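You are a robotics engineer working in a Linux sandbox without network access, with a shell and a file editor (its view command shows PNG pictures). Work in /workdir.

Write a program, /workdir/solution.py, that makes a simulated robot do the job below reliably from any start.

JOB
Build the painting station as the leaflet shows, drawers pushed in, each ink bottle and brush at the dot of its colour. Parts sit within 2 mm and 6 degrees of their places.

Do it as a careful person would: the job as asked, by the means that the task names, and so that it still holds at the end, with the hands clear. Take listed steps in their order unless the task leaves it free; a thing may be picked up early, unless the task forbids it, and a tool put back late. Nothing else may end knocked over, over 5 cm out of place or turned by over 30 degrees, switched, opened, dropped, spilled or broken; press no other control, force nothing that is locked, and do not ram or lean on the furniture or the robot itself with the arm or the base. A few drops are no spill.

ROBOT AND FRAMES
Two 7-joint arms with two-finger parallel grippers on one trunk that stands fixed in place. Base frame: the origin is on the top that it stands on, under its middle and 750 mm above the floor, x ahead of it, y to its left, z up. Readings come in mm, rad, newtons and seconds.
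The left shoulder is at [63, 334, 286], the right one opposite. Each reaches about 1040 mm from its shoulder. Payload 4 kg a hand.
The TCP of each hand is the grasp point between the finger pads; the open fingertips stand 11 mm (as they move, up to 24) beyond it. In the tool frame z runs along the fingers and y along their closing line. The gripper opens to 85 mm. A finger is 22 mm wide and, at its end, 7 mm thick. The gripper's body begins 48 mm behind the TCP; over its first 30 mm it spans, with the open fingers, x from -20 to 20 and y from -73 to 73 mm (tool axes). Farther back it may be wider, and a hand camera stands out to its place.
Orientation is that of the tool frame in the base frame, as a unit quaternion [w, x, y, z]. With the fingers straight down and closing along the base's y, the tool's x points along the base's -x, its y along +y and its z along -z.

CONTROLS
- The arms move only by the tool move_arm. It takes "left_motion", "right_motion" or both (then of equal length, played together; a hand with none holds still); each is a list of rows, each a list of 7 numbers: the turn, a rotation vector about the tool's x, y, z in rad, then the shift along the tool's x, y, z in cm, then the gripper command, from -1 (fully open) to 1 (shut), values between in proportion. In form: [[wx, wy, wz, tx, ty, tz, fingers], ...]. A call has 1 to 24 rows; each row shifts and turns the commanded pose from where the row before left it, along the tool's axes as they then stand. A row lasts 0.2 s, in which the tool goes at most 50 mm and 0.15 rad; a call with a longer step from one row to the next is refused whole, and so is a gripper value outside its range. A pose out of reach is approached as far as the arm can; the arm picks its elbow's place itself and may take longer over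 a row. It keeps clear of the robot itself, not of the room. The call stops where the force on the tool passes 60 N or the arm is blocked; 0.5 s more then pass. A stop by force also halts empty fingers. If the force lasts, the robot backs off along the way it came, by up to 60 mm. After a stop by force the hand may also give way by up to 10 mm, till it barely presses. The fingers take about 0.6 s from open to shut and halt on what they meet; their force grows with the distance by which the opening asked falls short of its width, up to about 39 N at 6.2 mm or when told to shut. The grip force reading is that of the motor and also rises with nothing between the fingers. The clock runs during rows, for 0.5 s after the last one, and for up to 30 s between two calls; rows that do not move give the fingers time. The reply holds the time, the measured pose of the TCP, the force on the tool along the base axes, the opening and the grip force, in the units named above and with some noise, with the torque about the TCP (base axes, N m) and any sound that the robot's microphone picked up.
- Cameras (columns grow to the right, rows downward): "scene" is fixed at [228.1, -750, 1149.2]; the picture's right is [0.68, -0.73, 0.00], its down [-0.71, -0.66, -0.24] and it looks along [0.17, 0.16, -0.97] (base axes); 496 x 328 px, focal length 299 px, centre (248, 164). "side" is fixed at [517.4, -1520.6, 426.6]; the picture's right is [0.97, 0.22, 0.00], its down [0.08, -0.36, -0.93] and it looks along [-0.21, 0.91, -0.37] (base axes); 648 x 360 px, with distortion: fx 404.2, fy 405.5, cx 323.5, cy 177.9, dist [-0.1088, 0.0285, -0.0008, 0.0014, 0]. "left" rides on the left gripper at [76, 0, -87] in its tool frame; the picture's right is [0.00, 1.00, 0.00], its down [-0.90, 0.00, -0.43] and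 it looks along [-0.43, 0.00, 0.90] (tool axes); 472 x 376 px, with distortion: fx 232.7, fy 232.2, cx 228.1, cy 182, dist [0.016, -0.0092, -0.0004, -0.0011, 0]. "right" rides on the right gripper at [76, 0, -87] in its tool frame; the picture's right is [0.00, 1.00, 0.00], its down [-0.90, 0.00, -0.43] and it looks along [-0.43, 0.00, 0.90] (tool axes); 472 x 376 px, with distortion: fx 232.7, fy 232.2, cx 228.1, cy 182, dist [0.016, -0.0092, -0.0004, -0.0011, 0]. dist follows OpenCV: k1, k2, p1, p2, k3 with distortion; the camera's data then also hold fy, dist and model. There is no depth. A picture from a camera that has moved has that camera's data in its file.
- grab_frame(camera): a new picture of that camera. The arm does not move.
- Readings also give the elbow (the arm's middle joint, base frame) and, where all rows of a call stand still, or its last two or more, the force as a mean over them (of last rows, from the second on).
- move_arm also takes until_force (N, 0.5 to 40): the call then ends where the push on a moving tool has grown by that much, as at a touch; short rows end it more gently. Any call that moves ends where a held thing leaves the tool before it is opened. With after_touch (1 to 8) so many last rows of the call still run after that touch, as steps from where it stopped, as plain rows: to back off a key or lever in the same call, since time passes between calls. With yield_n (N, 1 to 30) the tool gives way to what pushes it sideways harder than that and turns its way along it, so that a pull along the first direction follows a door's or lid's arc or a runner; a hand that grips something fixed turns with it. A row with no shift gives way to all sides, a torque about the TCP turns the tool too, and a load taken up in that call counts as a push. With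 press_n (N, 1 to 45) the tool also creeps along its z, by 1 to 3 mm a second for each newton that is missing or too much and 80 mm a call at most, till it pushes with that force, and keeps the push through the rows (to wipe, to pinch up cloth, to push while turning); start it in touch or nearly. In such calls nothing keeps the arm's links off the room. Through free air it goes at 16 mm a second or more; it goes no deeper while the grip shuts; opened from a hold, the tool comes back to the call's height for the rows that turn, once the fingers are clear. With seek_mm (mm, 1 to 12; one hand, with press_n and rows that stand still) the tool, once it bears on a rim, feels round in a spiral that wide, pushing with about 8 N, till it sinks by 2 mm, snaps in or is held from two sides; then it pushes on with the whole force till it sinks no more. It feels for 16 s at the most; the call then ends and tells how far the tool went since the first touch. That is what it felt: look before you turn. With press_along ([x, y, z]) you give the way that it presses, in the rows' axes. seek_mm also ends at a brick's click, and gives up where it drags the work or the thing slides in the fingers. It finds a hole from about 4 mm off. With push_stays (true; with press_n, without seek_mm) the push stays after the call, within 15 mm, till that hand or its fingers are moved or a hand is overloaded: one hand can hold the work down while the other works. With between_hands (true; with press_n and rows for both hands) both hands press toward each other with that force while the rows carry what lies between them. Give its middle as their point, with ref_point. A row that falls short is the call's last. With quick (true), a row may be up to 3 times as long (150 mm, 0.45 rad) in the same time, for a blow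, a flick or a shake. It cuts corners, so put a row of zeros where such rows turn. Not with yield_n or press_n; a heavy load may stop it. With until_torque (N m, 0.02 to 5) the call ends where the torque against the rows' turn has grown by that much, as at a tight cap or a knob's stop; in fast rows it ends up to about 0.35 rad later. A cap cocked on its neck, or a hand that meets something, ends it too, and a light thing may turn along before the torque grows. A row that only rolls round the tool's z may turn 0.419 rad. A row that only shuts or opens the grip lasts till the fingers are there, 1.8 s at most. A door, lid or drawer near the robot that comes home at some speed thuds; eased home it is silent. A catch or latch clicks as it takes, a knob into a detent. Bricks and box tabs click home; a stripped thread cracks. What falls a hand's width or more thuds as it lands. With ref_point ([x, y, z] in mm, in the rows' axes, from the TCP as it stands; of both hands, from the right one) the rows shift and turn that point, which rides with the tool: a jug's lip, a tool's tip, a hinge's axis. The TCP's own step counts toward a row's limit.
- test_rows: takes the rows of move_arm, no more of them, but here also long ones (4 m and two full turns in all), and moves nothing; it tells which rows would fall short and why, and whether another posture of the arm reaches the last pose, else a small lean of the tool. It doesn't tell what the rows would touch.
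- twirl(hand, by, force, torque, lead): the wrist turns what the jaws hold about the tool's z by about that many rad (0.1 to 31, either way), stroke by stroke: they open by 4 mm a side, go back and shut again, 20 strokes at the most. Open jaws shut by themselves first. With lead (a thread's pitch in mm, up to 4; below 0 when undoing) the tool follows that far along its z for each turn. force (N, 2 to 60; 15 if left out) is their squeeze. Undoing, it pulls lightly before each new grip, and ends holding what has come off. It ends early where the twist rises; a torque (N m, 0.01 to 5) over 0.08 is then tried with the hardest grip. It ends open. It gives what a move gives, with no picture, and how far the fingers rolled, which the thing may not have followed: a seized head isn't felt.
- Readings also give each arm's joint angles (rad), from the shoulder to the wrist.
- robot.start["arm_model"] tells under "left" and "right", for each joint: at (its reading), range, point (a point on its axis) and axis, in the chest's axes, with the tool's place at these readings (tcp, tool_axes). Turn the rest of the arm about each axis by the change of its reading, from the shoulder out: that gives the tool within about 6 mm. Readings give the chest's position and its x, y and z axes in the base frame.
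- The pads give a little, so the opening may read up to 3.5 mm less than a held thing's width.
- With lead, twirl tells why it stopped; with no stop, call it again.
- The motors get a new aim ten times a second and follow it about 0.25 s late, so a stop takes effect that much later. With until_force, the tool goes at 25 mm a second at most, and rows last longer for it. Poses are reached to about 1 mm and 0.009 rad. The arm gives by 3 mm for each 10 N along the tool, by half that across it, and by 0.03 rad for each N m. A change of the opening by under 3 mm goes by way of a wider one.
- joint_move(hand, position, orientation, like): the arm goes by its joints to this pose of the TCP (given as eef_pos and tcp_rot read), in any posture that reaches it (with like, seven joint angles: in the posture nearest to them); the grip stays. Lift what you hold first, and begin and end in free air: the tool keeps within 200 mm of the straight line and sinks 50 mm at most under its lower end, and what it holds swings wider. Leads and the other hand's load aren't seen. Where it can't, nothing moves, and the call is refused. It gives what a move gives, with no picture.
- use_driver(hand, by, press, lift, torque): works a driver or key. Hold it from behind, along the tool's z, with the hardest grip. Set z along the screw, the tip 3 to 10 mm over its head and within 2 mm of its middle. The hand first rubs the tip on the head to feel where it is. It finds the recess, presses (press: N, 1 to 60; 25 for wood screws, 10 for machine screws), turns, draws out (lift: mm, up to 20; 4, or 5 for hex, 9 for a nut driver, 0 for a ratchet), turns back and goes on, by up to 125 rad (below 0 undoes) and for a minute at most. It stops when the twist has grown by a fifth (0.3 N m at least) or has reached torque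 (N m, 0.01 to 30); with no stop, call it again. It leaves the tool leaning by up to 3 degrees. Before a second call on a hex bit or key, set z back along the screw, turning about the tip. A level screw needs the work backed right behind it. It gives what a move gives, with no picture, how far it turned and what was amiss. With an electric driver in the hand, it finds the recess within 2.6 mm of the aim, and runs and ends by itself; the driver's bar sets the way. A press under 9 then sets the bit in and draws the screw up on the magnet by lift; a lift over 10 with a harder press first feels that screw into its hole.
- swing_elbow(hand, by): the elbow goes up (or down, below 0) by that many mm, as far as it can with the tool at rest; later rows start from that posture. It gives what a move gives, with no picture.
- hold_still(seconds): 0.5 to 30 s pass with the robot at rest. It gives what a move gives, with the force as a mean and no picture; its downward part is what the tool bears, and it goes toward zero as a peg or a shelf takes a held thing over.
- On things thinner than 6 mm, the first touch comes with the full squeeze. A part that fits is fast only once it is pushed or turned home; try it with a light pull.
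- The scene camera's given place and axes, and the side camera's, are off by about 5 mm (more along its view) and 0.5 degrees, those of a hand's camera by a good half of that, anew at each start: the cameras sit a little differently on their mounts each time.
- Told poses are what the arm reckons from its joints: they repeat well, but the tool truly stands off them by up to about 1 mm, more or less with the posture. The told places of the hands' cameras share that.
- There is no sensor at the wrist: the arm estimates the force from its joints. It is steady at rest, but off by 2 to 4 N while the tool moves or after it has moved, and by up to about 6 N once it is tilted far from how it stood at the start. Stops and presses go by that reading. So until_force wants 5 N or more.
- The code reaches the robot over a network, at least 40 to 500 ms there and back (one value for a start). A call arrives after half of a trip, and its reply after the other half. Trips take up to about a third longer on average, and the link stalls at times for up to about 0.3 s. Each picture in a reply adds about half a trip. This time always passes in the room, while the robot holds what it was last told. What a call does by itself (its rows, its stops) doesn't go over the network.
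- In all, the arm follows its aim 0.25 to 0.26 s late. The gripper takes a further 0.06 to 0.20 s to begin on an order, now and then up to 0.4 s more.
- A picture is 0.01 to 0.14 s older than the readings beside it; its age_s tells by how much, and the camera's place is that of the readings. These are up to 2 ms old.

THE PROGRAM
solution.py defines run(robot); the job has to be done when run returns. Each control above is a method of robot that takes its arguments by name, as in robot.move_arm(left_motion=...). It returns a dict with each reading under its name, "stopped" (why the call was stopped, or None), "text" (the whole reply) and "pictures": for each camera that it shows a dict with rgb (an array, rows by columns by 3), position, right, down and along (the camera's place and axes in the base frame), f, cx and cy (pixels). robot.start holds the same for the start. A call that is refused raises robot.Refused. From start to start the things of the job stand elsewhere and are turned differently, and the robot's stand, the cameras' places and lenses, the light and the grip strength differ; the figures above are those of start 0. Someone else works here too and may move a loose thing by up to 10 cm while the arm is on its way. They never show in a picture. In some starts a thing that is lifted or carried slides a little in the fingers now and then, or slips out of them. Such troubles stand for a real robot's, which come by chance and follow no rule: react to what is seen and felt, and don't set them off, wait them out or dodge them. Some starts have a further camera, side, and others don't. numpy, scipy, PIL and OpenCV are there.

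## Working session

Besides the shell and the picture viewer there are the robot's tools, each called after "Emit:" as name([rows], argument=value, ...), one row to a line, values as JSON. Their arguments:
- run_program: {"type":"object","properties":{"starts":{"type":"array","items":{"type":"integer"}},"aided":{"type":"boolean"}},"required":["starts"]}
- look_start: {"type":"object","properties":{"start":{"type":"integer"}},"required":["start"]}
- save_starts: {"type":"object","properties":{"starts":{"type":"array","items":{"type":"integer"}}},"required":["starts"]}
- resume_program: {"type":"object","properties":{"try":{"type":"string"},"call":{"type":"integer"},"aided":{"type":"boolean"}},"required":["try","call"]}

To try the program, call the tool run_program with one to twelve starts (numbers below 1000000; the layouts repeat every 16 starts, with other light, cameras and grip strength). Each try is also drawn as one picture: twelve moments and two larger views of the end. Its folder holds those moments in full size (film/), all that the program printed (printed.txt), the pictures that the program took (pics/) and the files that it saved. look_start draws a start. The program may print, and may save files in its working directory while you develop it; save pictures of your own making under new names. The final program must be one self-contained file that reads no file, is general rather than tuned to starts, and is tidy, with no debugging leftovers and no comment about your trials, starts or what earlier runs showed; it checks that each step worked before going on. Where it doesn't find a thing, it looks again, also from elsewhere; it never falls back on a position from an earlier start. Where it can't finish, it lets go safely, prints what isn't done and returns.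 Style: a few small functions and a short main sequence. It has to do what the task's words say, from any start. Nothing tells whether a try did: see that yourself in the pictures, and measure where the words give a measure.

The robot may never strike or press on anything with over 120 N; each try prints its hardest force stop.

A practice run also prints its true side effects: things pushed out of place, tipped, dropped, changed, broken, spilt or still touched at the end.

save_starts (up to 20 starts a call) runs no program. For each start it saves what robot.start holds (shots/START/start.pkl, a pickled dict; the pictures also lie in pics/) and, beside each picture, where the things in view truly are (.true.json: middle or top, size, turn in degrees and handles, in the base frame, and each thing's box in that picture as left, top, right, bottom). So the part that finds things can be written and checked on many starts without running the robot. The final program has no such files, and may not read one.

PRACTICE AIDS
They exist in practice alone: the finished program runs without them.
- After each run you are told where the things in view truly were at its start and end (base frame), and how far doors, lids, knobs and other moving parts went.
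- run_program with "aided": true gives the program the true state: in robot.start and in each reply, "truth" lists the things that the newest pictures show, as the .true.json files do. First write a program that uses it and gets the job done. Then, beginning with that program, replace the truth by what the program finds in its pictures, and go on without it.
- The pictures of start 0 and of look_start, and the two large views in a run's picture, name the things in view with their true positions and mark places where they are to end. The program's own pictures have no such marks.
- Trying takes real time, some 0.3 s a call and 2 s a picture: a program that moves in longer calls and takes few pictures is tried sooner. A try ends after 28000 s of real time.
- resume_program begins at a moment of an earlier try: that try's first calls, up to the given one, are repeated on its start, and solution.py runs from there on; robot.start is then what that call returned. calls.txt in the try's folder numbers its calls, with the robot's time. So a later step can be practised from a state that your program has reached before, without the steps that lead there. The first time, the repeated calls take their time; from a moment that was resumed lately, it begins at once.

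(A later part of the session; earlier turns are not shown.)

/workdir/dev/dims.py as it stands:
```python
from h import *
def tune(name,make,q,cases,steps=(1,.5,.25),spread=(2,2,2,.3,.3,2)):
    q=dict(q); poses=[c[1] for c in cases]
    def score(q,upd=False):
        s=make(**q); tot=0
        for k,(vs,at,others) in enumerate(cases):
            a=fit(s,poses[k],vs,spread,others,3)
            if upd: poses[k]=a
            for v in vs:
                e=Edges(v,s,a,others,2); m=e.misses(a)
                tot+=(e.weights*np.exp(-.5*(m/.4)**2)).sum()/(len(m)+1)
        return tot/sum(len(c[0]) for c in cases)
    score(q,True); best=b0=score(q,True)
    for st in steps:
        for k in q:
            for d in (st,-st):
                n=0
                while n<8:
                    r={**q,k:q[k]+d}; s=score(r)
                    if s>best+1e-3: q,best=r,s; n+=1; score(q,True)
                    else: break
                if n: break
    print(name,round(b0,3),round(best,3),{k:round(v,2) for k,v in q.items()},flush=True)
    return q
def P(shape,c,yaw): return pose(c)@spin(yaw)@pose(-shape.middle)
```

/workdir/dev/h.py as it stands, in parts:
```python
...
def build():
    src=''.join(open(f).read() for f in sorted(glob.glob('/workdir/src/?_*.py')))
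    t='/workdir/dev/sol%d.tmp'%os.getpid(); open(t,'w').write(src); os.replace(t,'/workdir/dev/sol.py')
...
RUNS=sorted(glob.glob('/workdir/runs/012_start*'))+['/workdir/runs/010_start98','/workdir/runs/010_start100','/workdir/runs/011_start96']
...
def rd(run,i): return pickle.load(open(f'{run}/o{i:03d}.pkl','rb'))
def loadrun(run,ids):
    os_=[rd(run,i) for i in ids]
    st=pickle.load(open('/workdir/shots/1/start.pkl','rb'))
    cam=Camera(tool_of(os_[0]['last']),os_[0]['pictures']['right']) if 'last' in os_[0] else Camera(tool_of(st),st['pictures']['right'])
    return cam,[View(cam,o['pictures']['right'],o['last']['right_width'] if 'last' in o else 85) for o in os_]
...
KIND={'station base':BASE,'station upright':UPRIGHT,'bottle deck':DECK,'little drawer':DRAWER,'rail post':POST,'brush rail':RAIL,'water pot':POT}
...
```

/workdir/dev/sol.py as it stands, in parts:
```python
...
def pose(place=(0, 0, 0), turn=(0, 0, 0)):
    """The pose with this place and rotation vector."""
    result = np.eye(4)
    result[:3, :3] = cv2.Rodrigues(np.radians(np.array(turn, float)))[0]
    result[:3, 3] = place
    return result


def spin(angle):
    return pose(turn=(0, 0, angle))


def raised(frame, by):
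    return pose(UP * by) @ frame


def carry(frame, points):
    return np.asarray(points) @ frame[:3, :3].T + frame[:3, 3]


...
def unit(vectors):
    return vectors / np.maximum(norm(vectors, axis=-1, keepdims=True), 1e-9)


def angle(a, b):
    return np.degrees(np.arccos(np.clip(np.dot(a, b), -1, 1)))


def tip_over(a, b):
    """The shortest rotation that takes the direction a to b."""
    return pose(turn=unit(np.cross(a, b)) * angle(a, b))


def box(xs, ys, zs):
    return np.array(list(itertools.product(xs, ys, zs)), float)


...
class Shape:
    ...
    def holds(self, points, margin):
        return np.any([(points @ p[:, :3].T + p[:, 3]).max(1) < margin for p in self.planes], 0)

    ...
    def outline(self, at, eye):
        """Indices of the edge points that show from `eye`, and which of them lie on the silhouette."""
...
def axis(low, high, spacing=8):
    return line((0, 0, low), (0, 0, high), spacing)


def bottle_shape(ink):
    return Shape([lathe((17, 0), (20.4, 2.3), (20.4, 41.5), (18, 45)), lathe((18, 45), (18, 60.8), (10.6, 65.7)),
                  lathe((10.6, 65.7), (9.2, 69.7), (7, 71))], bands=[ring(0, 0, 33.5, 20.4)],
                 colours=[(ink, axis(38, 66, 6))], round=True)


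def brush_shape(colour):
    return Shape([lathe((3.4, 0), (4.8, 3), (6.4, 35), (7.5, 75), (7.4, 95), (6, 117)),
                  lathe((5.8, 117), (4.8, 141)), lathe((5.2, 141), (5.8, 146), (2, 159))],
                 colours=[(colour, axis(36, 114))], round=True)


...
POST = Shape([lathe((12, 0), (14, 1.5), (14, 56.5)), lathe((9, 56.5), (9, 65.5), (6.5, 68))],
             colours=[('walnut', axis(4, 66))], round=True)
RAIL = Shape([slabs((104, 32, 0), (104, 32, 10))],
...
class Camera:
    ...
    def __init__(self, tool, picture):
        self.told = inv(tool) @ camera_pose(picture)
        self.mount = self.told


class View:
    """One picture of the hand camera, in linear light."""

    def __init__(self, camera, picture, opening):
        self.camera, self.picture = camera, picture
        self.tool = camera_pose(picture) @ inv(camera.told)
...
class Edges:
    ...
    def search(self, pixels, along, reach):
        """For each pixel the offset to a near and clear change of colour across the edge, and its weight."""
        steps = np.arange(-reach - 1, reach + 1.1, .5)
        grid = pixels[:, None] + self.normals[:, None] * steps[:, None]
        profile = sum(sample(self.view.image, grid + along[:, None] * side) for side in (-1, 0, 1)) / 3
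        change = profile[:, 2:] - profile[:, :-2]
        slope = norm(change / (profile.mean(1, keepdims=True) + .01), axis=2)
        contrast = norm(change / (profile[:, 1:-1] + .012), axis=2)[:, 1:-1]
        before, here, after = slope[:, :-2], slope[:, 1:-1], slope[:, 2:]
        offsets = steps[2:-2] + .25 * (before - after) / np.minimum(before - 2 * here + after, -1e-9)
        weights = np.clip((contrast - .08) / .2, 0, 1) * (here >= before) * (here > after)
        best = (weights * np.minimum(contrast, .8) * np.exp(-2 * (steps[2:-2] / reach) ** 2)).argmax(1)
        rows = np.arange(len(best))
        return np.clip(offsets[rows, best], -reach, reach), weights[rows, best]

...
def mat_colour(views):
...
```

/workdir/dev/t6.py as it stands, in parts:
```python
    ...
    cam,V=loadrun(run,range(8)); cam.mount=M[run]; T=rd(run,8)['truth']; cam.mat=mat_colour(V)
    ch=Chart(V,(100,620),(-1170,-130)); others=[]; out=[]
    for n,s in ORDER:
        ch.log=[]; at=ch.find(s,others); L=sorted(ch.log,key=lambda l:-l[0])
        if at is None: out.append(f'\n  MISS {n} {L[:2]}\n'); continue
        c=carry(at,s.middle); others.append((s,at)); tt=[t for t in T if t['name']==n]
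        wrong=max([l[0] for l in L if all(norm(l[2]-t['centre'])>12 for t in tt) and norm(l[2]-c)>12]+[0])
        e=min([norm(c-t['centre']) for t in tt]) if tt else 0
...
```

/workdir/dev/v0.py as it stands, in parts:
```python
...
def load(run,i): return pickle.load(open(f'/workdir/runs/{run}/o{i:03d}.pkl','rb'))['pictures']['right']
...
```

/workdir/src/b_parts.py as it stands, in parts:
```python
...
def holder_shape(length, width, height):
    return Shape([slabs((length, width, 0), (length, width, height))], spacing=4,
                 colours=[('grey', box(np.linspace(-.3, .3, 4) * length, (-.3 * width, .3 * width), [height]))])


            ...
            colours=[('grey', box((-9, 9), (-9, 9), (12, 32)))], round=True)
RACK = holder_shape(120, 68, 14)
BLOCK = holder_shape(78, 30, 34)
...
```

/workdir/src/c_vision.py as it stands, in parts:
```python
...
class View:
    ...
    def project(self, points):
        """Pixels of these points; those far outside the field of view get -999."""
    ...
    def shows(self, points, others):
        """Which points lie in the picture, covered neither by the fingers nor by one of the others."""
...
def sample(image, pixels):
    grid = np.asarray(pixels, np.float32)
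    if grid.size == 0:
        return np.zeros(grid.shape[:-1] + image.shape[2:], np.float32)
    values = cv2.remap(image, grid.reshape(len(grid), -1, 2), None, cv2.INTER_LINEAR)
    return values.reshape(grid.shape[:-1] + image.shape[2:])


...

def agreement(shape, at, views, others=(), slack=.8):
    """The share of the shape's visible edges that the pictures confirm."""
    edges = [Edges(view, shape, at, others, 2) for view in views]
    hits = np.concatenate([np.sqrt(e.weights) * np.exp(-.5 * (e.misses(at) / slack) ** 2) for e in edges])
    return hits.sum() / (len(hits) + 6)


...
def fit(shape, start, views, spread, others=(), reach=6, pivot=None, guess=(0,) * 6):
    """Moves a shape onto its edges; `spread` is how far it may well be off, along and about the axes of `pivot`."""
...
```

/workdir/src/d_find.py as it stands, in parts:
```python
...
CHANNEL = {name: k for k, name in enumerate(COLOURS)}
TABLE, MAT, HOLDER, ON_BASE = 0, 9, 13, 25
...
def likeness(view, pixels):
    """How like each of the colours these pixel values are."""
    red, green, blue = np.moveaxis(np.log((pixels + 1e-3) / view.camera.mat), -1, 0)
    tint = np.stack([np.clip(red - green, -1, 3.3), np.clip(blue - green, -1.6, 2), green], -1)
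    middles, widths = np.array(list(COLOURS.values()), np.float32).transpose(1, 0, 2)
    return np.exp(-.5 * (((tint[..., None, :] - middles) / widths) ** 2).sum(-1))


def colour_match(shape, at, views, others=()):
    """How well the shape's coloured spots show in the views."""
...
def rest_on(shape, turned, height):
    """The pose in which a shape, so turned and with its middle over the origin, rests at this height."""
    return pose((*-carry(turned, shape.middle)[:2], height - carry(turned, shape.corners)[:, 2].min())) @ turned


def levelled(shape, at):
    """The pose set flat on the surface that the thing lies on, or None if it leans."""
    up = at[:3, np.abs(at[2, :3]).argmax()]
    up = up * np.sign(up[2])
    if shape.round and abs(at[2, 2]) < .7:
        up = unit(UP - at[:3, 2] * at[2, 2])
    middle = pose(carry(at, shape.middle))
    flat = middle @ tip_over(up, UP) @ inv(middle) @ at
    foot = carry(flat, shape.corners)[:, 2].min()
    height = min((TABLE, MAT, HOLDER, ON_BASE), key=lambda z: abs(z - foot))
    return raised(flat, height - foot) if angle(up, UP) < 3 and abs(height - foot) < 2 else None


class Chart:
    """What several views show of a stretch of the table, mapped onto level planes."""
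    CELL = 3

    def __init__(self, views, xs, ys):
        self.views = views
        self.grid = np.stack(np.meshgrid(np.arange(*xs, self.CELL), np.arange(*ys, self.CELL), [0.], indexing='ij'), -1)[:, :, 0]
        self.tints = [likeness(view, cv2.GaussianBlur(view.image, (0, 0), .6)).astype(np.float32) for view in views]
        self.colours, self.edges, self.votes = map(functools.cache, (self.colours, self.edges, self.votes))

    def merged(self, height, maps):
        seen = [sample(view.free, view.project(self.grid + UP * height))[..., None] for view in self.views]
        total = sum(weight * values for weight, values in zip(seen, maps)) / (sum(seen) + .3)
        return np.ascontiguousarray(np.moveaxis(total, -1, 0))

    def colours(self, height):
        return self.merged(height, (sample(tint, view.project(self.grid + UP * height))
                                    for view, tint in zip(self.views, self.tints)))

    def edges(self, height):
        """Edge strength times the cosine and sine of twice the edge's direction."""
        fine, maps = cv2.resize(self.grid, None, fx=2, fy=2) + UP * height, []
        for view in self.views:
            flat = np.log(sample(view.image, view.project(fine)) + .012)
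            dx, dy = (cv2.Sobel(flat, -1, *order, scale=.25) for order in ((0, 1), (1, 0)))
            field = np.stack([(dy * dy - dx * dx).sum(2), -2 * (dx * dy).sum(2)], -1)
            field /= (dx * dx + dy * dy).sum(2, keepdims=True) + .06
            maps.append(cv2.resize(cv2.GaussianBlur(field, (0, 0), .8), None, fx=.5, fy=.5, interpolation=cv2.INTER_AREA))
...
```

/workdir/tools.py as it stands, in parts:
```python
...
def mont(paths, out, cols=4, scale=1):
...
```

View /workdir/v/a.png

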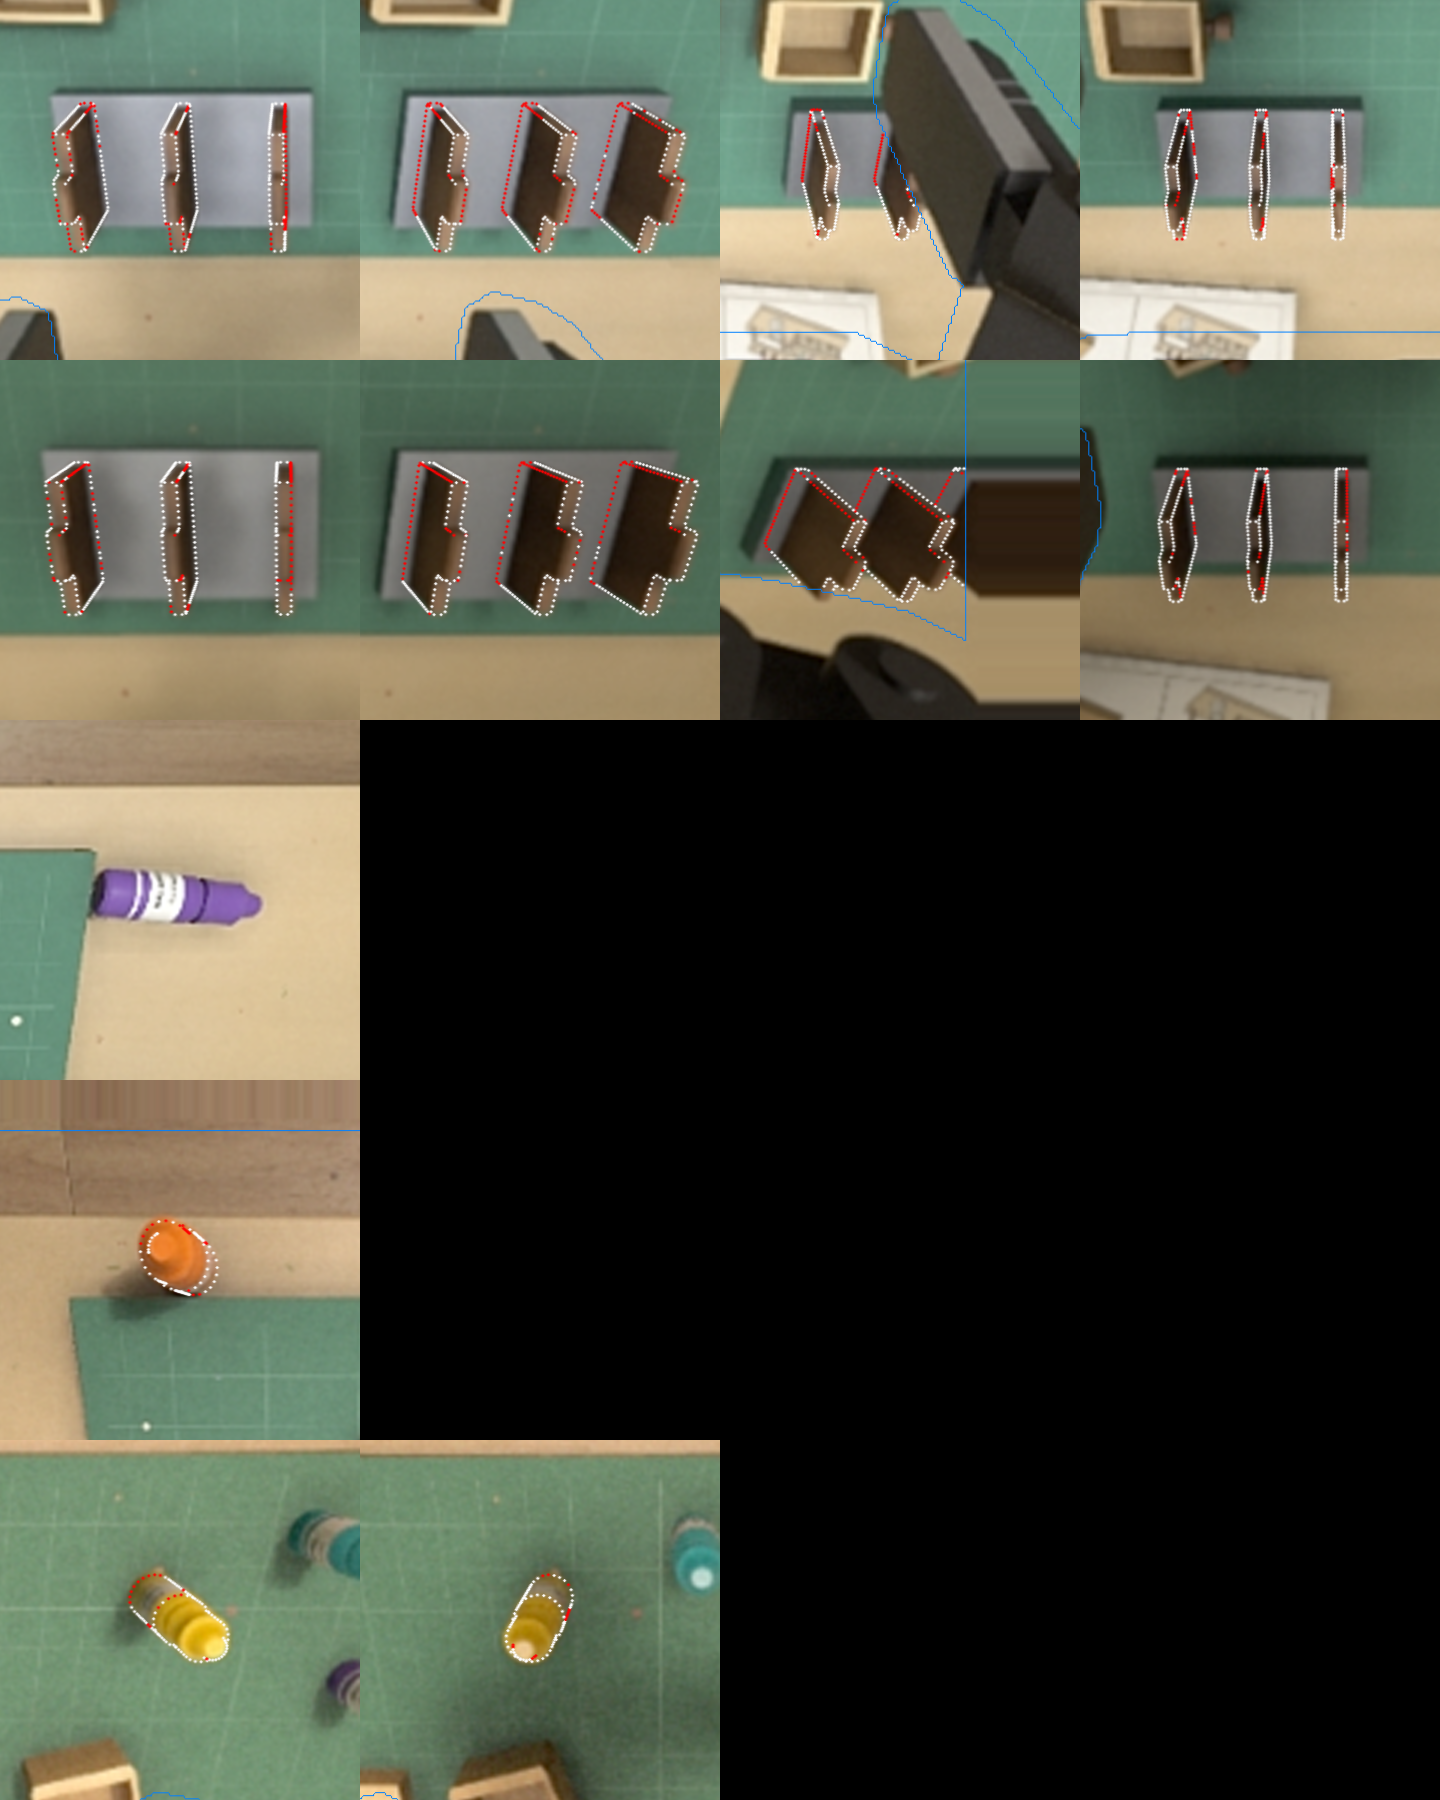

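```bash
cd /workdir/src && python - <<'E'
s=open('d_find.py').read()
i=s.index("def levelled"); 
s=s[:i]+'''def levelled(shape, at):
    """The pose set flat on the surface that the thing lies on, or None if it leans."""
    up = at[:3, np.abs(at[2, :3]).argmax()]
    up = up * np.sign(up[2])
    if shape.round and abs(at[2, 2]) < .7:
        up = unit(UP - at[:3, 2] * at[2, 2])
    middle = pose(carry(at, shape.middle))
    flat = middle @ tip_over(up, UP) @ inv(middle) @ at
    foot = carry(flat, shape.corners)[:, 2].min()
    height = min((TABLE, MAT, HOLDER, ON_BASE), key=lambda z: abs(z - foot))
    return raised(flat, height - foot) if angle(up, UP) < 3 and abs(height - foot) < 2.5 else None


def score(shape, at, views, others):
    """From 0 to 1, how well the edges and colours in the views bear out this pose."""
    return agreement(shape, at, views, others) * min(1, .3 + 1.4 * colour_match(shape, at, views, others))


def locate(shape, guess, views, others, off=3, reach=3):
    """The pose of a resting thing near the guess, flat if that explains the views as well, and its score."""
    views = [view for view in views if view.shows(carry(guess, shape.points[::8]), ()).any()]
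    if not views:
        return guess, 0
    poses = [fit(shape, guess, views, (off, off, 1.5, .3, .3, 2 * off), others, reach),
             fit(shape, guess, views, (off, off, 3, 8, 8, 2 * off), others, reach + 2)]
    flats = [at for at in (levelled(shape, at) for at in poses) if at is not None]
    flats = [fit(shape, at, views, (2, 2, .4, .2, .2, 3), others, 3) for at in flats]
    choices = [(at, score(shape, at, views, others)) for at in flats] + [(at, score(shape, at, views, others) - .06) for at in poses]
    return max(choices, key=lambda choice: choice[1])


def clashes(shape, at, others):
    """Whether the core of a shape at this pose would lie inside one of the others."""
    core = carry(at, shape.middle + .5 * (shape.points[::4] - shape.middle))
    return any(other.holds(carry(inv(there), core), 2).mean() > .3 for other, there in others)


class Chart:
    """What several views show of a stretch of the table, mapped onto level planes."""
    CELL = 3

    def __init__(self, views, xs, ys):
        self.views = views
        self.grid = np.mgrid[xs[0]:xs[1]:self.CELL, ys[0]:ys[1]:self.CELL, 0:1.][..., 0].transpose(1, 2, 0)
        self.tints = [likeness(view, cv2.GaussianBlur(view.image, (0, 0), .6)).astype(np.float32) for view in views]
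        self.colours, self.edges, self.votes = map(functools.cache, (self.colours, self.edges, self.votes))

    def merged(self, height, maps):
        """The mean of the views' maps, each counted where its view shows the plane."""
        seen = [sample(view.free, view.project(self.grid + UP * height))[..., None] for view in self.views]
        total = sum(weight * values for weight, values in zip(seen, maps)) / (sum(seen) + .3)
        return np.ascontiguousarray(np.moveaxis(total, -1, 0))

    def colours(self, height):
        return self.merged(height, (sample(tint, view.project(self.grid + UP * height))
                                    for view, tint in zip(self.views, self.tints)))

    def edges(self, height):
        """Edge strength times the cosine and the sine of twice the edge's direction."""
        fine, maps = cv2.resize(self.grid, None, fx=2, fy=2) + UP * height, []
        for view in self.views:
            flat = np.log(sample(view.image, view.project(fine)) + .012)
            dx, dy = (cv2.Sobel(flat, -1, *order, scale=.25) for order in ((0, 1), (1, 0)))
            field = np.stack([(dy * dy - dx * dx).sum(2), -2 * (dx * dy).sum(2)], -1)
            field /= (dx * dx + dy * dy).sum(2, keepdims=True) + .06
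            maps.append(cv2.resize(cv2.GaussianBlur(field, (0, 0), .8), self.grid.shape[1::-1]))
        return self.merged(height, maps)

    def find_mat(self):
        green = (self.colours(MAT)[CHANNEL['mat']] > .45).astype(np.uint8)
        green = cv2.morphologyEx(green, cv2.MORPH_OPEN, np.ones((5, 5)))
        middle, sides, yaw = cv2.minAreaRect(self.grid[green > 0, :2].astype(np.float32))
        return holder_shape(*np.add(sides, self.CELL), MAT), pose((*middle, 0)) @ spin(yaw)

    def add(self, total, values, point, weight):
        """Adds to each cell the value that lies at the offset `point` from it."""
        (i, j), (rows, columns) = np.round(point[:2] / self.CELL).astype(int), total.shape
        total[max(0, -i):rows - max(0, i), max(0, -j):columns - max(0, j)] += \\
            np.float32(weight) * values[max(0, i):rows - max(0, -i), max(0, j):columns - max(0, -j)]

    def votes(self, shape, rest, height):
        """The poses in which the shape, resting so, best explains the edges and colours, with their votes."""
        at = rest_on(shape, shape.rests[rest], height)
        shown = shape.outline(at, UP * 900)[0]
        shown = shown[np.abs(shape.tangents[shown] @ at[2, :3]) < .2]
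        shown = shown[np.linspace(0, len(shown) - 1, min(len(shown), 48)).astype(int)]
        size = norm(carry(at, shape.corners)[:, :2], axis=1).max()
        share = min(.6, size / 50)
        yaws = np.linspace(0, 360, 1 if shape.round and rest == 0 else int(size * 1.3), endpoint=False)
        totals = np.zeros((len(yaws), *self.grid.shape[:2]), np.float32)
        for yaw, total in zip(yaws, totals):
            turned = spin(yaw) @ at
            for point, (x, y, _) in zip(carry(turned, shape.points[shown]), shape.tangents[shown] @ turned[:3, :3].T):
                for values, weight in zip(self.edges(3 * round(point[2] / 3)), (x * x - y * y, 2 * x * y)):
                    self.add(total, values, point, weight * share / len(shown))
            for colour, spot in shape.colours:
                point = carry(turned, spot)
                self.add(total, self.colours(3 * round(point[2] / 3))[CHANNEL[colour]], point,
                         (1 - share) / len(shape.colours))
        best = totals.max(0)
        peaks = sorted(zip(*np.nonzero(best == cv2.dilate(best, np.ones((7, 7))))), key=lambda cell: -best[cell])
        return [(best[cell], pose(self.grid[cell]) @ spin(yaws[totals[:, cell[0], cell[1]].argmax()]) @ at)
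                for cell in peaks[:30]]

    def find(self, shape, others, mat, heights=(TABLE, MAT + 2)):
        """The pose of a thing of this shape that is none of the others, or None."""
        def possible(at):
            foot = np.array([[*carry(at, shape.middle)[:2], -50]])
            low = carry(at, shape.corners)[:, 2].min() < MAT / 2
            edge = mat[0].planes[0][np.abs(mat[0].planes[0][:, 2]) < .5]
            beyond = (carry(inv(mat[1]), foot) @ edge[:, :3].T + edge[:, 3]).max()
            return (beyond > -shape.radius / 2 if low else beyond < shape.radius / 4) and not clashes(shape, at, others)

        best, found = .5, None
        for rest in range(len(shape.rests)):
            votes = sorted((vote for z in heights for vote in self.votes(shape, rest, z)), key=lambda vote: -vote[0])
            for guess in itertools.islice((at for _, at in votes if possible(at)), 6):
                at, value = locate(shape, guess, self.views, others)
                self.log.append((round(value, 2), rest, carry(at, shape.middle).round()))
                if value > best and possible(at):
                    best, found = value, at
                if best > .85:
                    break
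            if best > .72:
                break
        return found


'''
open('d_find.py','w').write(s)
s=open('c_vision.py').read()
s=s.replace("others=(), slack=.8):","others=(), slack=1):")
open('c_vision.py','w').write(s)
s=open('b_parts.py').read()
s=s.replace("holder_shape(120, 68, 14)","holder_shape(120, 68, 12)")
open('b_parts.py','w').write(s)
E
cd ../dev && sed -i 's/others=\[\]; out=\[\]/others=[]; out=[]; mat=ch.find_mat(); out.append(str(mat[0].corners.max(0)[:2].round()*2)+str(mat[1][:2,3].round()))/; s/ch.find(s,others)/ch.find(s,others,mat)/' t6.py && export OMP_NUM_THREADS=1 OPENBLAS_NUM_THREADS=1; (python t6.py 0 2 > o0.txt 2>&1 & python t6.py 1 2 > o1.txt 2>&1; wait); cat o0.txt o1.txt
```

```text
101 24 [716. 348.][ 318. -591.], bas 91/0, rac 80/59, blo 81/34, upr 84/50, upr 82/50, upr 71/50, dec 91/0, rai 91/0, pot 89/0, yel 84/26, ora 86/0, pur 84/20, tea 84/19, bru 88/0, blu 88/0, dra 84/55, dra 80/39 lean, pos 90/0, pos 91/0
103 25 [348. 716.][ 311. -600.], bas 81/47, rac 76/67, blo 81/39, upr 79/47, upr 78/47, upr 76/47, dec 78/24, rai 82/51, pot 76/33, yel 74/26, ora 78/26, pur 86/0, tea 81/14, bru 87/0, blu 91/0, dra 80/20 ERR3.1, dra 74/26, pos 88/0, pos 86/0
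105 28 [716. 344.][ 313. -579.], bas 90/0, rac 79/58, blo 83/38, upr 82/50, upr 81/50, upr 68/50, dec 84/33, rai 90/0, pot 76/42 lean, yel 88/0, ora 86/0, pur 85/0, tea 80/17, bru 83/31, blu 88/0, dra 85/62, dra 74/31 lean, pos 90/0, pos 91/0
107 19 [720. 348.][ 307. -598.], bas 94/0, rac 83/63, blo 83/49, upr 87/0, upr 87/0, upr 79/61, dec 92/0, rai 90/0, pot 88/0, yel 89/0, ora 91/0, pur 90/42, tea 86/0, bru 88/0, blu 92/0, dra 88/0, dra 82/35 lean, pos 92/0, pos 92/0
109 22 [716. 348.][ 360. -546.], bas 94/0, rac 70/65, blo 83/40, upr 89/0, upr 79/22, upr 74/22, dec 94/0, rai 94/0, pot 94/0, yel 90/0, ora 83/27, pur 87/0, tea 87/0, bru 88/0, blu 89/0, dra 88/0, dra 81/68, pos 90/0, pos 94/0
t97 32 [716. 348.][ 312. -600.], bas 83/53, rac 78/61, blo 82/41, upr 81/59, upr 72/59, upr 62/59, dec 82/31, rai 85/0, pot 90/0, yel 57/25 ERR7.4, ora 82/24, pur 84/21, tea 81/16, bru 86/0, blu 91/0, dra 81/35, dra 69/43, pos 88/0, pos 85/0
t98 27 [716. 344.][ 361. -600.], bas 92/0, rac 75/58, blo 81/28, upr 79/58, upr 59/58, upr 58/54 ERR384.2 lean, dec 97/0, rai 85/0 lean, pot 89/0, yel 88/0, ora 72/25, pur 88/0, tea 85/0, bru 87/0, blu 88/0, dra 85/0, dra 74/23, pos 85/0, pos 87/0
t96 25 [716. 348.][ 312. -600.], bas 95/0, rac 82/66, blo 84/44, upr 90/0, upr 82/49, upr 75/49, dec 94/0, rai 94/0, pot 95/0, yel 89/0, ora 84/27, pur 86/56, tea 88/0, bru 90/0, blu 93/0, dra 88/0, dra 92/0, pos 94/0, pos 95/0
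102 21 [718. 348.][ 312. -630.], bas 77/22, rac 83/62, blo 83/51, upr 86/0, upr 87/0, upr 82/50, dec 75/29, rai 92/0, pot 91/0, yel 89/0, ora 85/0, pur 87/0, tea 64/17 ERR9.4 lean, bru 89/0, blu 91/0, dra 86/0, dra 89/0, pos 93/0, pos 93/0
104 20 [714. 348.][ 312. -650.], bas 93/0, rac 81/59, blo 80/32, upr 87/0, upr 86/0, upr 77/64, dec 85/0, rai 92/0, pot 91/0, yel 86/0, 
  MISS orange ink bottle [(np.float64(0.4), 0, array([ 344., -275.,   35.])), (np.float64(0.26), 0, array([ 498., -854.,   36.]))]
, pur 87/0, tea 87/0, bru 84/23, blu 81/18, dra 89/0, dra 89/0, pos 89/0, pos 92/0
106 25 [716. 348.][ 362. -639.], bas 92/0, rac 81/62, blo 83/44, upr 84/54, upr 83/54, upr 63/54, dec 93/0, rai 86/0 lean, pot 88/0, yel 87/0, ora 50/26 ERR11.8 lean, pur 87/0, tea 87/0, bru 87/0, blu 79/19, dra 89/0, dra 88/0, pos 91/0, pos 83/37
108 25 [714. 344.][ 364. -542.], bas 92/0, rac 67/60, blo 60/56, upr 85/0, upr 78/44, upr 74/57, dec 91/0, rai 95/0, pot 91/0, yel 90/0, ora 82/18, pur 86/0, tea 83/16, bru 85/0, blu 74/24, dra 89/0, dra 85/54, pos 90/0, pos 88/0
110 34 [718. 348.][ 362. -586.], bas 58/41, rac 67/58, blo 77/27, upr 77/50 ERR2.3, upr 71/50, upr 67/50 ERR2.3, dec 74/15, rai 85/0, pot 83/29, yel 81/25, ora 85/22, pur 77/54, tea 74/16, bru 81/11, blu 80/15, dra 82/20, dra 75/20, pos 84/25, pos 76/25
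t99 34 [348. 718.][ 362. -586.], bas 86/0, rac 70/55, blo 80/51, upr 77/13, upr 73/13, upr 66/35, dec 87/0, rai 91/0, pot 92/0, yel 78/30, ora 78/22, 
  MISS purple ink bottle [(np.float64(0.7), 0, array([ 487., -923.,   39.])), (np.float64(0.36), 1, array([ 483., -948.,   23.]))]
, tea 72/25, bru 86/0, blu 86/0, dra 76/54, dra 72/47, pos 87/0, pos 88/0
100 27 [348. 718.][ 314. -580.], bas 95/0, rac 82/63, blo 84/46, upr 90/0, upr 83/45, upr 79/45, dec 92/0, rai 91/0 lean, pot 92/0, yel 89/0, ora 91/0, pur 70/57 ERR3.2 lean, tea 85/0, bru 89/0, blu 91/0, dra 85/0, dra 92/0, pos 94/0, pos 95/0
```

```bash
cd /workdir
cd src && python - <<'E'
s=open('b_parts.py').read()
s=s.replace("colours=[(ink, axis(38, 66, 6))]","colours=[(ink, box((-5, 5), (-5, 5), (40, 49, 58)))]")
s=s.replace("colours=[('walnut', axis(4, 66))]","colours=[('walnut', box((-3, 3), (-3, 3), (8, 22, 36, 50)))]")
open('b_parts.py','w').write(s)
s=open('d_find.py').read()
s=s.replace("        best = totals.max(0)\n","        best = cv2.GaussianBlur(totals.max(0), (0, 0), .3 if share > .3 else 1.2)\n")
s=s.replace('''    poses = [fit(shape, guess, views, (off, off, 1.5, .3, .3, 2 * off), others, reach),
             fit(shape, guess, views, (off, off, 3, 8, 8, 2 * off), others, reach + 2)]
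''','''    poses = [fit(shape, guess, views, (off, off, 1, lean, lean, 2 * off), others, wide * reach)
             for lean, wide in ((.3, 1), (.3, 2), (8, 1.7))]
''').replace("(off, off, 1, lean, lean, 2 * off)","(off, off, 1 + lean / 4, lean, lean, 2 * off)")
s=s.replace("self.log.append((round(value, 2), rest, carry(at, shape.middle).round()))","self.log.append((round(float(value), 2), rest, carry(at, shape.middle).round(), round(float(colour_match(shape, at, self.views, others)), 2)))")
s=s.replace("+ .012)\n            dx","+ view.camera.dark)\n            dx")
open('d_find.py','w').write(s)
s=open('c_vision.py').read()
s=s.replace("        self.mount = self.told\n","        self.mount = self.told\n        self.mat = np.array([.08, .2, .12])\n\n    @property\n    def dark(self):\n        \"\"\"The brightness below which differences are mostly grain.\"\"\"\n        return .06 * float(self.mat[1])\n")
s=s.replace("keepdims=True) + .01), axis=2)","keepdims=True) + dark), axis=2)").replace("(profile[:, 1:-1] + .012)","(profile[:, 1:-1] + dark)").replace("        change = profile[:, 2:] - profile[:, :-2]\n","        change, dark = profile[:, 2:] - profile[:, :-2], self.view.camera.dark\n")
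open('c_vision.py','w').write(s)
E
cd ../dev && python - <<'E'
s=open('t6.py').read()
s=s.replace("""wrong=max([l[0] for l in L if all(norm(l[2]-t['centre'])>12 for t in tt) and norm(l[2]-c)>12]+[0])""","""wrong=max([(l[0],l[3]) for l in L if all(norm(l[2]-t['centre'])>12 for t in tt) and norm(l[2]-c)>12]+[(0,0)])""")
s=s.replace("""        out.append(f"{n.split()[0 if 'ink' in n else -1][:3]} {L[0][0]*100:.0f}/{wrong*100:.0f}\"""","""        if L[0][0]<.72 or L[0][0]-wrong[0]<.2 or e>2.5 or levelled(s,at) is None: out.append(f"{n.split()[0 if 'ink' in n else -1][:3]} {L[0][0]*100:.0f}c{L[0][3]*100:.0f}/{wrong[0]*100:.0f}c{wrong[1]*100:.0f}\"""")
s=s.replace("; out.append(str(mat[0].corners.max(0)[:2].round()*2)+str(mat[1][:2,3].round()))","")
open('t6.py','w').write(s)
E
export OMP_NUM_THREADS=1 OPENBLAS_NUM_THREADS=1; (python t6.py 0 2 > o0.txt 2>&1 & python t6.py 1 2 > o1.txt 2>&1; wait); cat o0.txt o1.txt
```

```text
101 33 dra 80c59/39c56 lean
103 39 rac 76c54/67c60, dra 80c62/22c39 ERR3.1
105 32 upr 69c41/50c39, pot 76c71/40c65 lean, dra 74c72/31c39 lean
107 25 rac 83c56/63c61, dra 82c57/35c41 lean
109 28 rac 70c39/66c55, dra 81c44/68c44
t97 37 rac 78c55/62c56, upr 72c41/55c39, upr 62c31/55c39, dra 69c40/43c61
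t98 27 rac 76c50/60c50, upr 60c29/60c57, upr 60c57/52c54 ERR387.4 lean, rai 86c50/0c0 lean
t96 20 rac 82c56/66c56
102 26 rac 82c55/62c64
104 26 upr 77c42/66c51
106 25 rac 81c53/62c47, upr 63c32/56c42, rai 86c69/0c0 lean
108 29 rac 67c41/60c51, upr 74c43/57c43
110 49 bas 58c31/42c55, rac 66c47/58c50, upr 71c45/50c41, upr 66c39/50c41 ERR2.3, pos 70c38/30c38, pos 60c34/30c38
t99 39 rac 70c50/53c53, upr 67c38/35c38, 
  MISS purple ink bottle [(0.7, 0, array([ 487., -923.,   39.]), 0.79), (0.43, 1, array([ 484., -947.,   10.]), 0.55)]

100 20 rac 82c52/63c54, rai 91c74/0c0 lean
```

```bash
cd /workdir/dev && cat > t8.py <<'E'
from dims import *
M=pickle.load(open('mounts.pkl','rb')); FIT=pickle.load(open('fits.pkl','rb'))
K={**KIND,'blue':brush_shape('blue'),'block':BLOCK}
for run in RUNS:
    cam,V=loadrun(run,range(8)); cam.mount=M[run]; mat=mat_colour(V); S={}
    items=[(n,K[n],a) for n,a in FIT[run]]
    for n,s,at in items:
        X=carry(at,[p for c,p in s.colours])
        for v in V:
            k=v.shows(X,[(o,a) for _,o,a in items if a is not at]); f=np.log((sample(v.image,v.project(X))+1e-3)/mat)
            for (c,_),ok,x in zip(s.colours,k,f):
                if ok: S.setdefault(c+n.split()[-1][:2],[]).append([x[0]-x[1],x[2]-x[1],x[1]])
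    print(run[-3:],*[k+str(np.median(S[k],0)) for k in ('woodba','walnutup','walnutpo','greypo','redbr')],np.percentile(S['walnutup'],[15,85],axis=0)[:,2])
T=rd([r for r in RUNS if r.endswith('t99')][0],8)['truth']; print([t for t in T if 'purple' in t['name']])
E
python t8.py
```

```text
101 woodba[ 1.27 -0.23  1.24] walnutup[ 1.69 -0.35 -2.45] walnutpo[ 1.53 -0.5  -2.24] greypo[ 1.01  0.31 -0.19] redbr[ 3.49 -0.2  -3.21] [-3.33 -0.67]
102 woodba[ 0.99 -0.06  1.21] walnutup[ 1.69 -0.34 -2.04] walnutpo[ 1.55 -0.52 -2.2 ] greypo[ 0.99  0.31 -0.04] redbr[ 3.31 -0.15 -3.24] [-3.05 -0.49]
103 woodba[ 1.09 -0.19  1.42] walnutup[ 1.68 -0.36 -2.08] walnutpo[ 1.46 -0.5  -2.21] greypo[ 0.98  0.3  -0.2 ] redbr[ 3.43 -0.23 -3.17] [-3.04 -0.53]
104 woodba[ 1.28 -0.23  1.37] walnutup[ 1.67 -0.3  -2.1 ] walnutpo[ 1.51 -0.51 -2.39] greypo[ 1.01  0.28 -0.04] redbr[ 3.46 -0.24 -3.4 ] [-3.11 -0.5 ]Traceback (most recent call last):
  File "/workdir/dev/t8.py", line 13, in <module>
    print(run[-3:],*[k+str(np.median(S[k],0)) for k in ('woodba','walnutup','walnutpo','greypo','redbr')],np.percentile(S['walnutup'],[15,85],axis=0)[:,2])
                                     ~^^^
KeyError: 'greypo'
```

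```bash
cd /workdir/dev && sed -i "s/'redbr')\]/'redbr') if k in S]/" t8.py && python t8.py | tail -12; python - <<'E'
import sys; sys.path.insert(0,'/workdir/dev')
from h import *
ims=[]
for key,ids in (('110',(1,2)),('t98',(0,1)),('t99',(7,0)),('t97',(0,1))):
    run=[r for r in RUNS if r.endswith(key)][0]
    ims+=[rd(run,i)['pictures']['right']['rgb'][...,::-1].copy() for i in ids]
mont(ims,'/workdir/v/a.png',4)
E
```

```text
105 woodba[ 1.21 -0.2   1.29] walnutup[ 1.66 -0.34 -2.45] walnutpo[ 1.56 -0.51 -2.19] redbr[ 3.5  -0.25 -3.23] [-3.32 -0.62]
106 woodba[ 1.18 -0.21  1.33] walnutup[ 1.7  -0.37 -2.34] walnutpo[ 1.6  -0.53 -2.38] greypo[ 1.01  0.32 -0.07] redbr[ 3.61 -0.21 -3.1 ] [-3.32 -0.38]
107 woodba[ 1.21 -0.24  1.27] walnutup[ 1.67 -0.41 -2.45] walnutpo[ 1.53 -0.54 -2.24] greypo[ 0.98  0.29 -0.23] redbr[ 3.45 -0.3  -3.14] [-3.34 -0.66]
108 woodba[ 1.19 -0.25  1.26] walnutup[ 1.7  -0.42 -2.83] walnutpo[ 1.47 -0.5  -2.35] greypo[0.98 0.34 0.42] redbr[ 3.53 -0.22 -2.96] [-3.6 -1.1]
109 woodba[ 1.24 -0.24  1.27] walnutup[ 1.75 -0.42 -2.79] walnutpo[ 1.58 -0.53 -2.43] greypo[1.01 0.32 0.08] redbr[ 3.54 -0.07 -2.86] [-3.43 -1.  ]
110 woodba[ 0.9  -0.13  1.27] walnutup[ 1.69 -0.38 -2.47] walnutpo[ 1.4  -0.42 -2.31] greypo[0.97 0.35 0.04] redbr[ 3.14 -0.28 -2.85] [-3.42 -0.83]
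t97 woodba[ 1.12 -0.17  1.28] walnutup[ 1.68 -0.36 -2.48] walnutpo[ 1.57 -0.55 -2.19] greypo[1.02 0.31 0.13] redbr[ 3.43 -0.21 -3.19] [-3.35 -0.42]
t99 woodba[ 1.27 -0.28  1.32] walnutup[ 1.7  -0.38 -2.56] walnutpo[ 1.46 -0.49 -2.3 ] greypo[ 1.01  0.3  -0.09] redbr[ 3.39 -0.26 -2.99] [-3.47 -0.77]
t98 woodba[ 1.33 -0.22  1.39] walnutup[ 1.75 -0.14 -2.79] walnutpo[ 1.52 -0.27 -2.71] greypo[ 1.04  0.34 -0.14] redbr[ 3.48 -0.11 -3.14] [-3.61 -0.75]
100 woodba[ 1.03 -0.22  1.29] walnutup[ 1.7  -0.38 -2.68] walnutpo[ 1.53 -0.51 -2.24] greypo[ 1.02  0.32 -0.1 ] redbr[ 3.55 -0.17 -3.18] [-3.37 -0.78]
t96 woodba[ 1.34 -0.28  1.29] walnutup[ 1.68 -0.37 -2.54] walnutpo[ 1.58 -0.53 -2.23] greypo[ 1.03  0.27 -0.39] redbr[ 3.53 -0.22 -3.3 ] [-3.4  -0.59]
[{'name': 'purple ink bottle', 'centre': [490.0, -918.0, 45.0], 'size': [21.0, 21.0, 71.0], 'yaw': -84.0, 'tilt': 0, 'foot_top_z': [9.0, 80.0]}]
```

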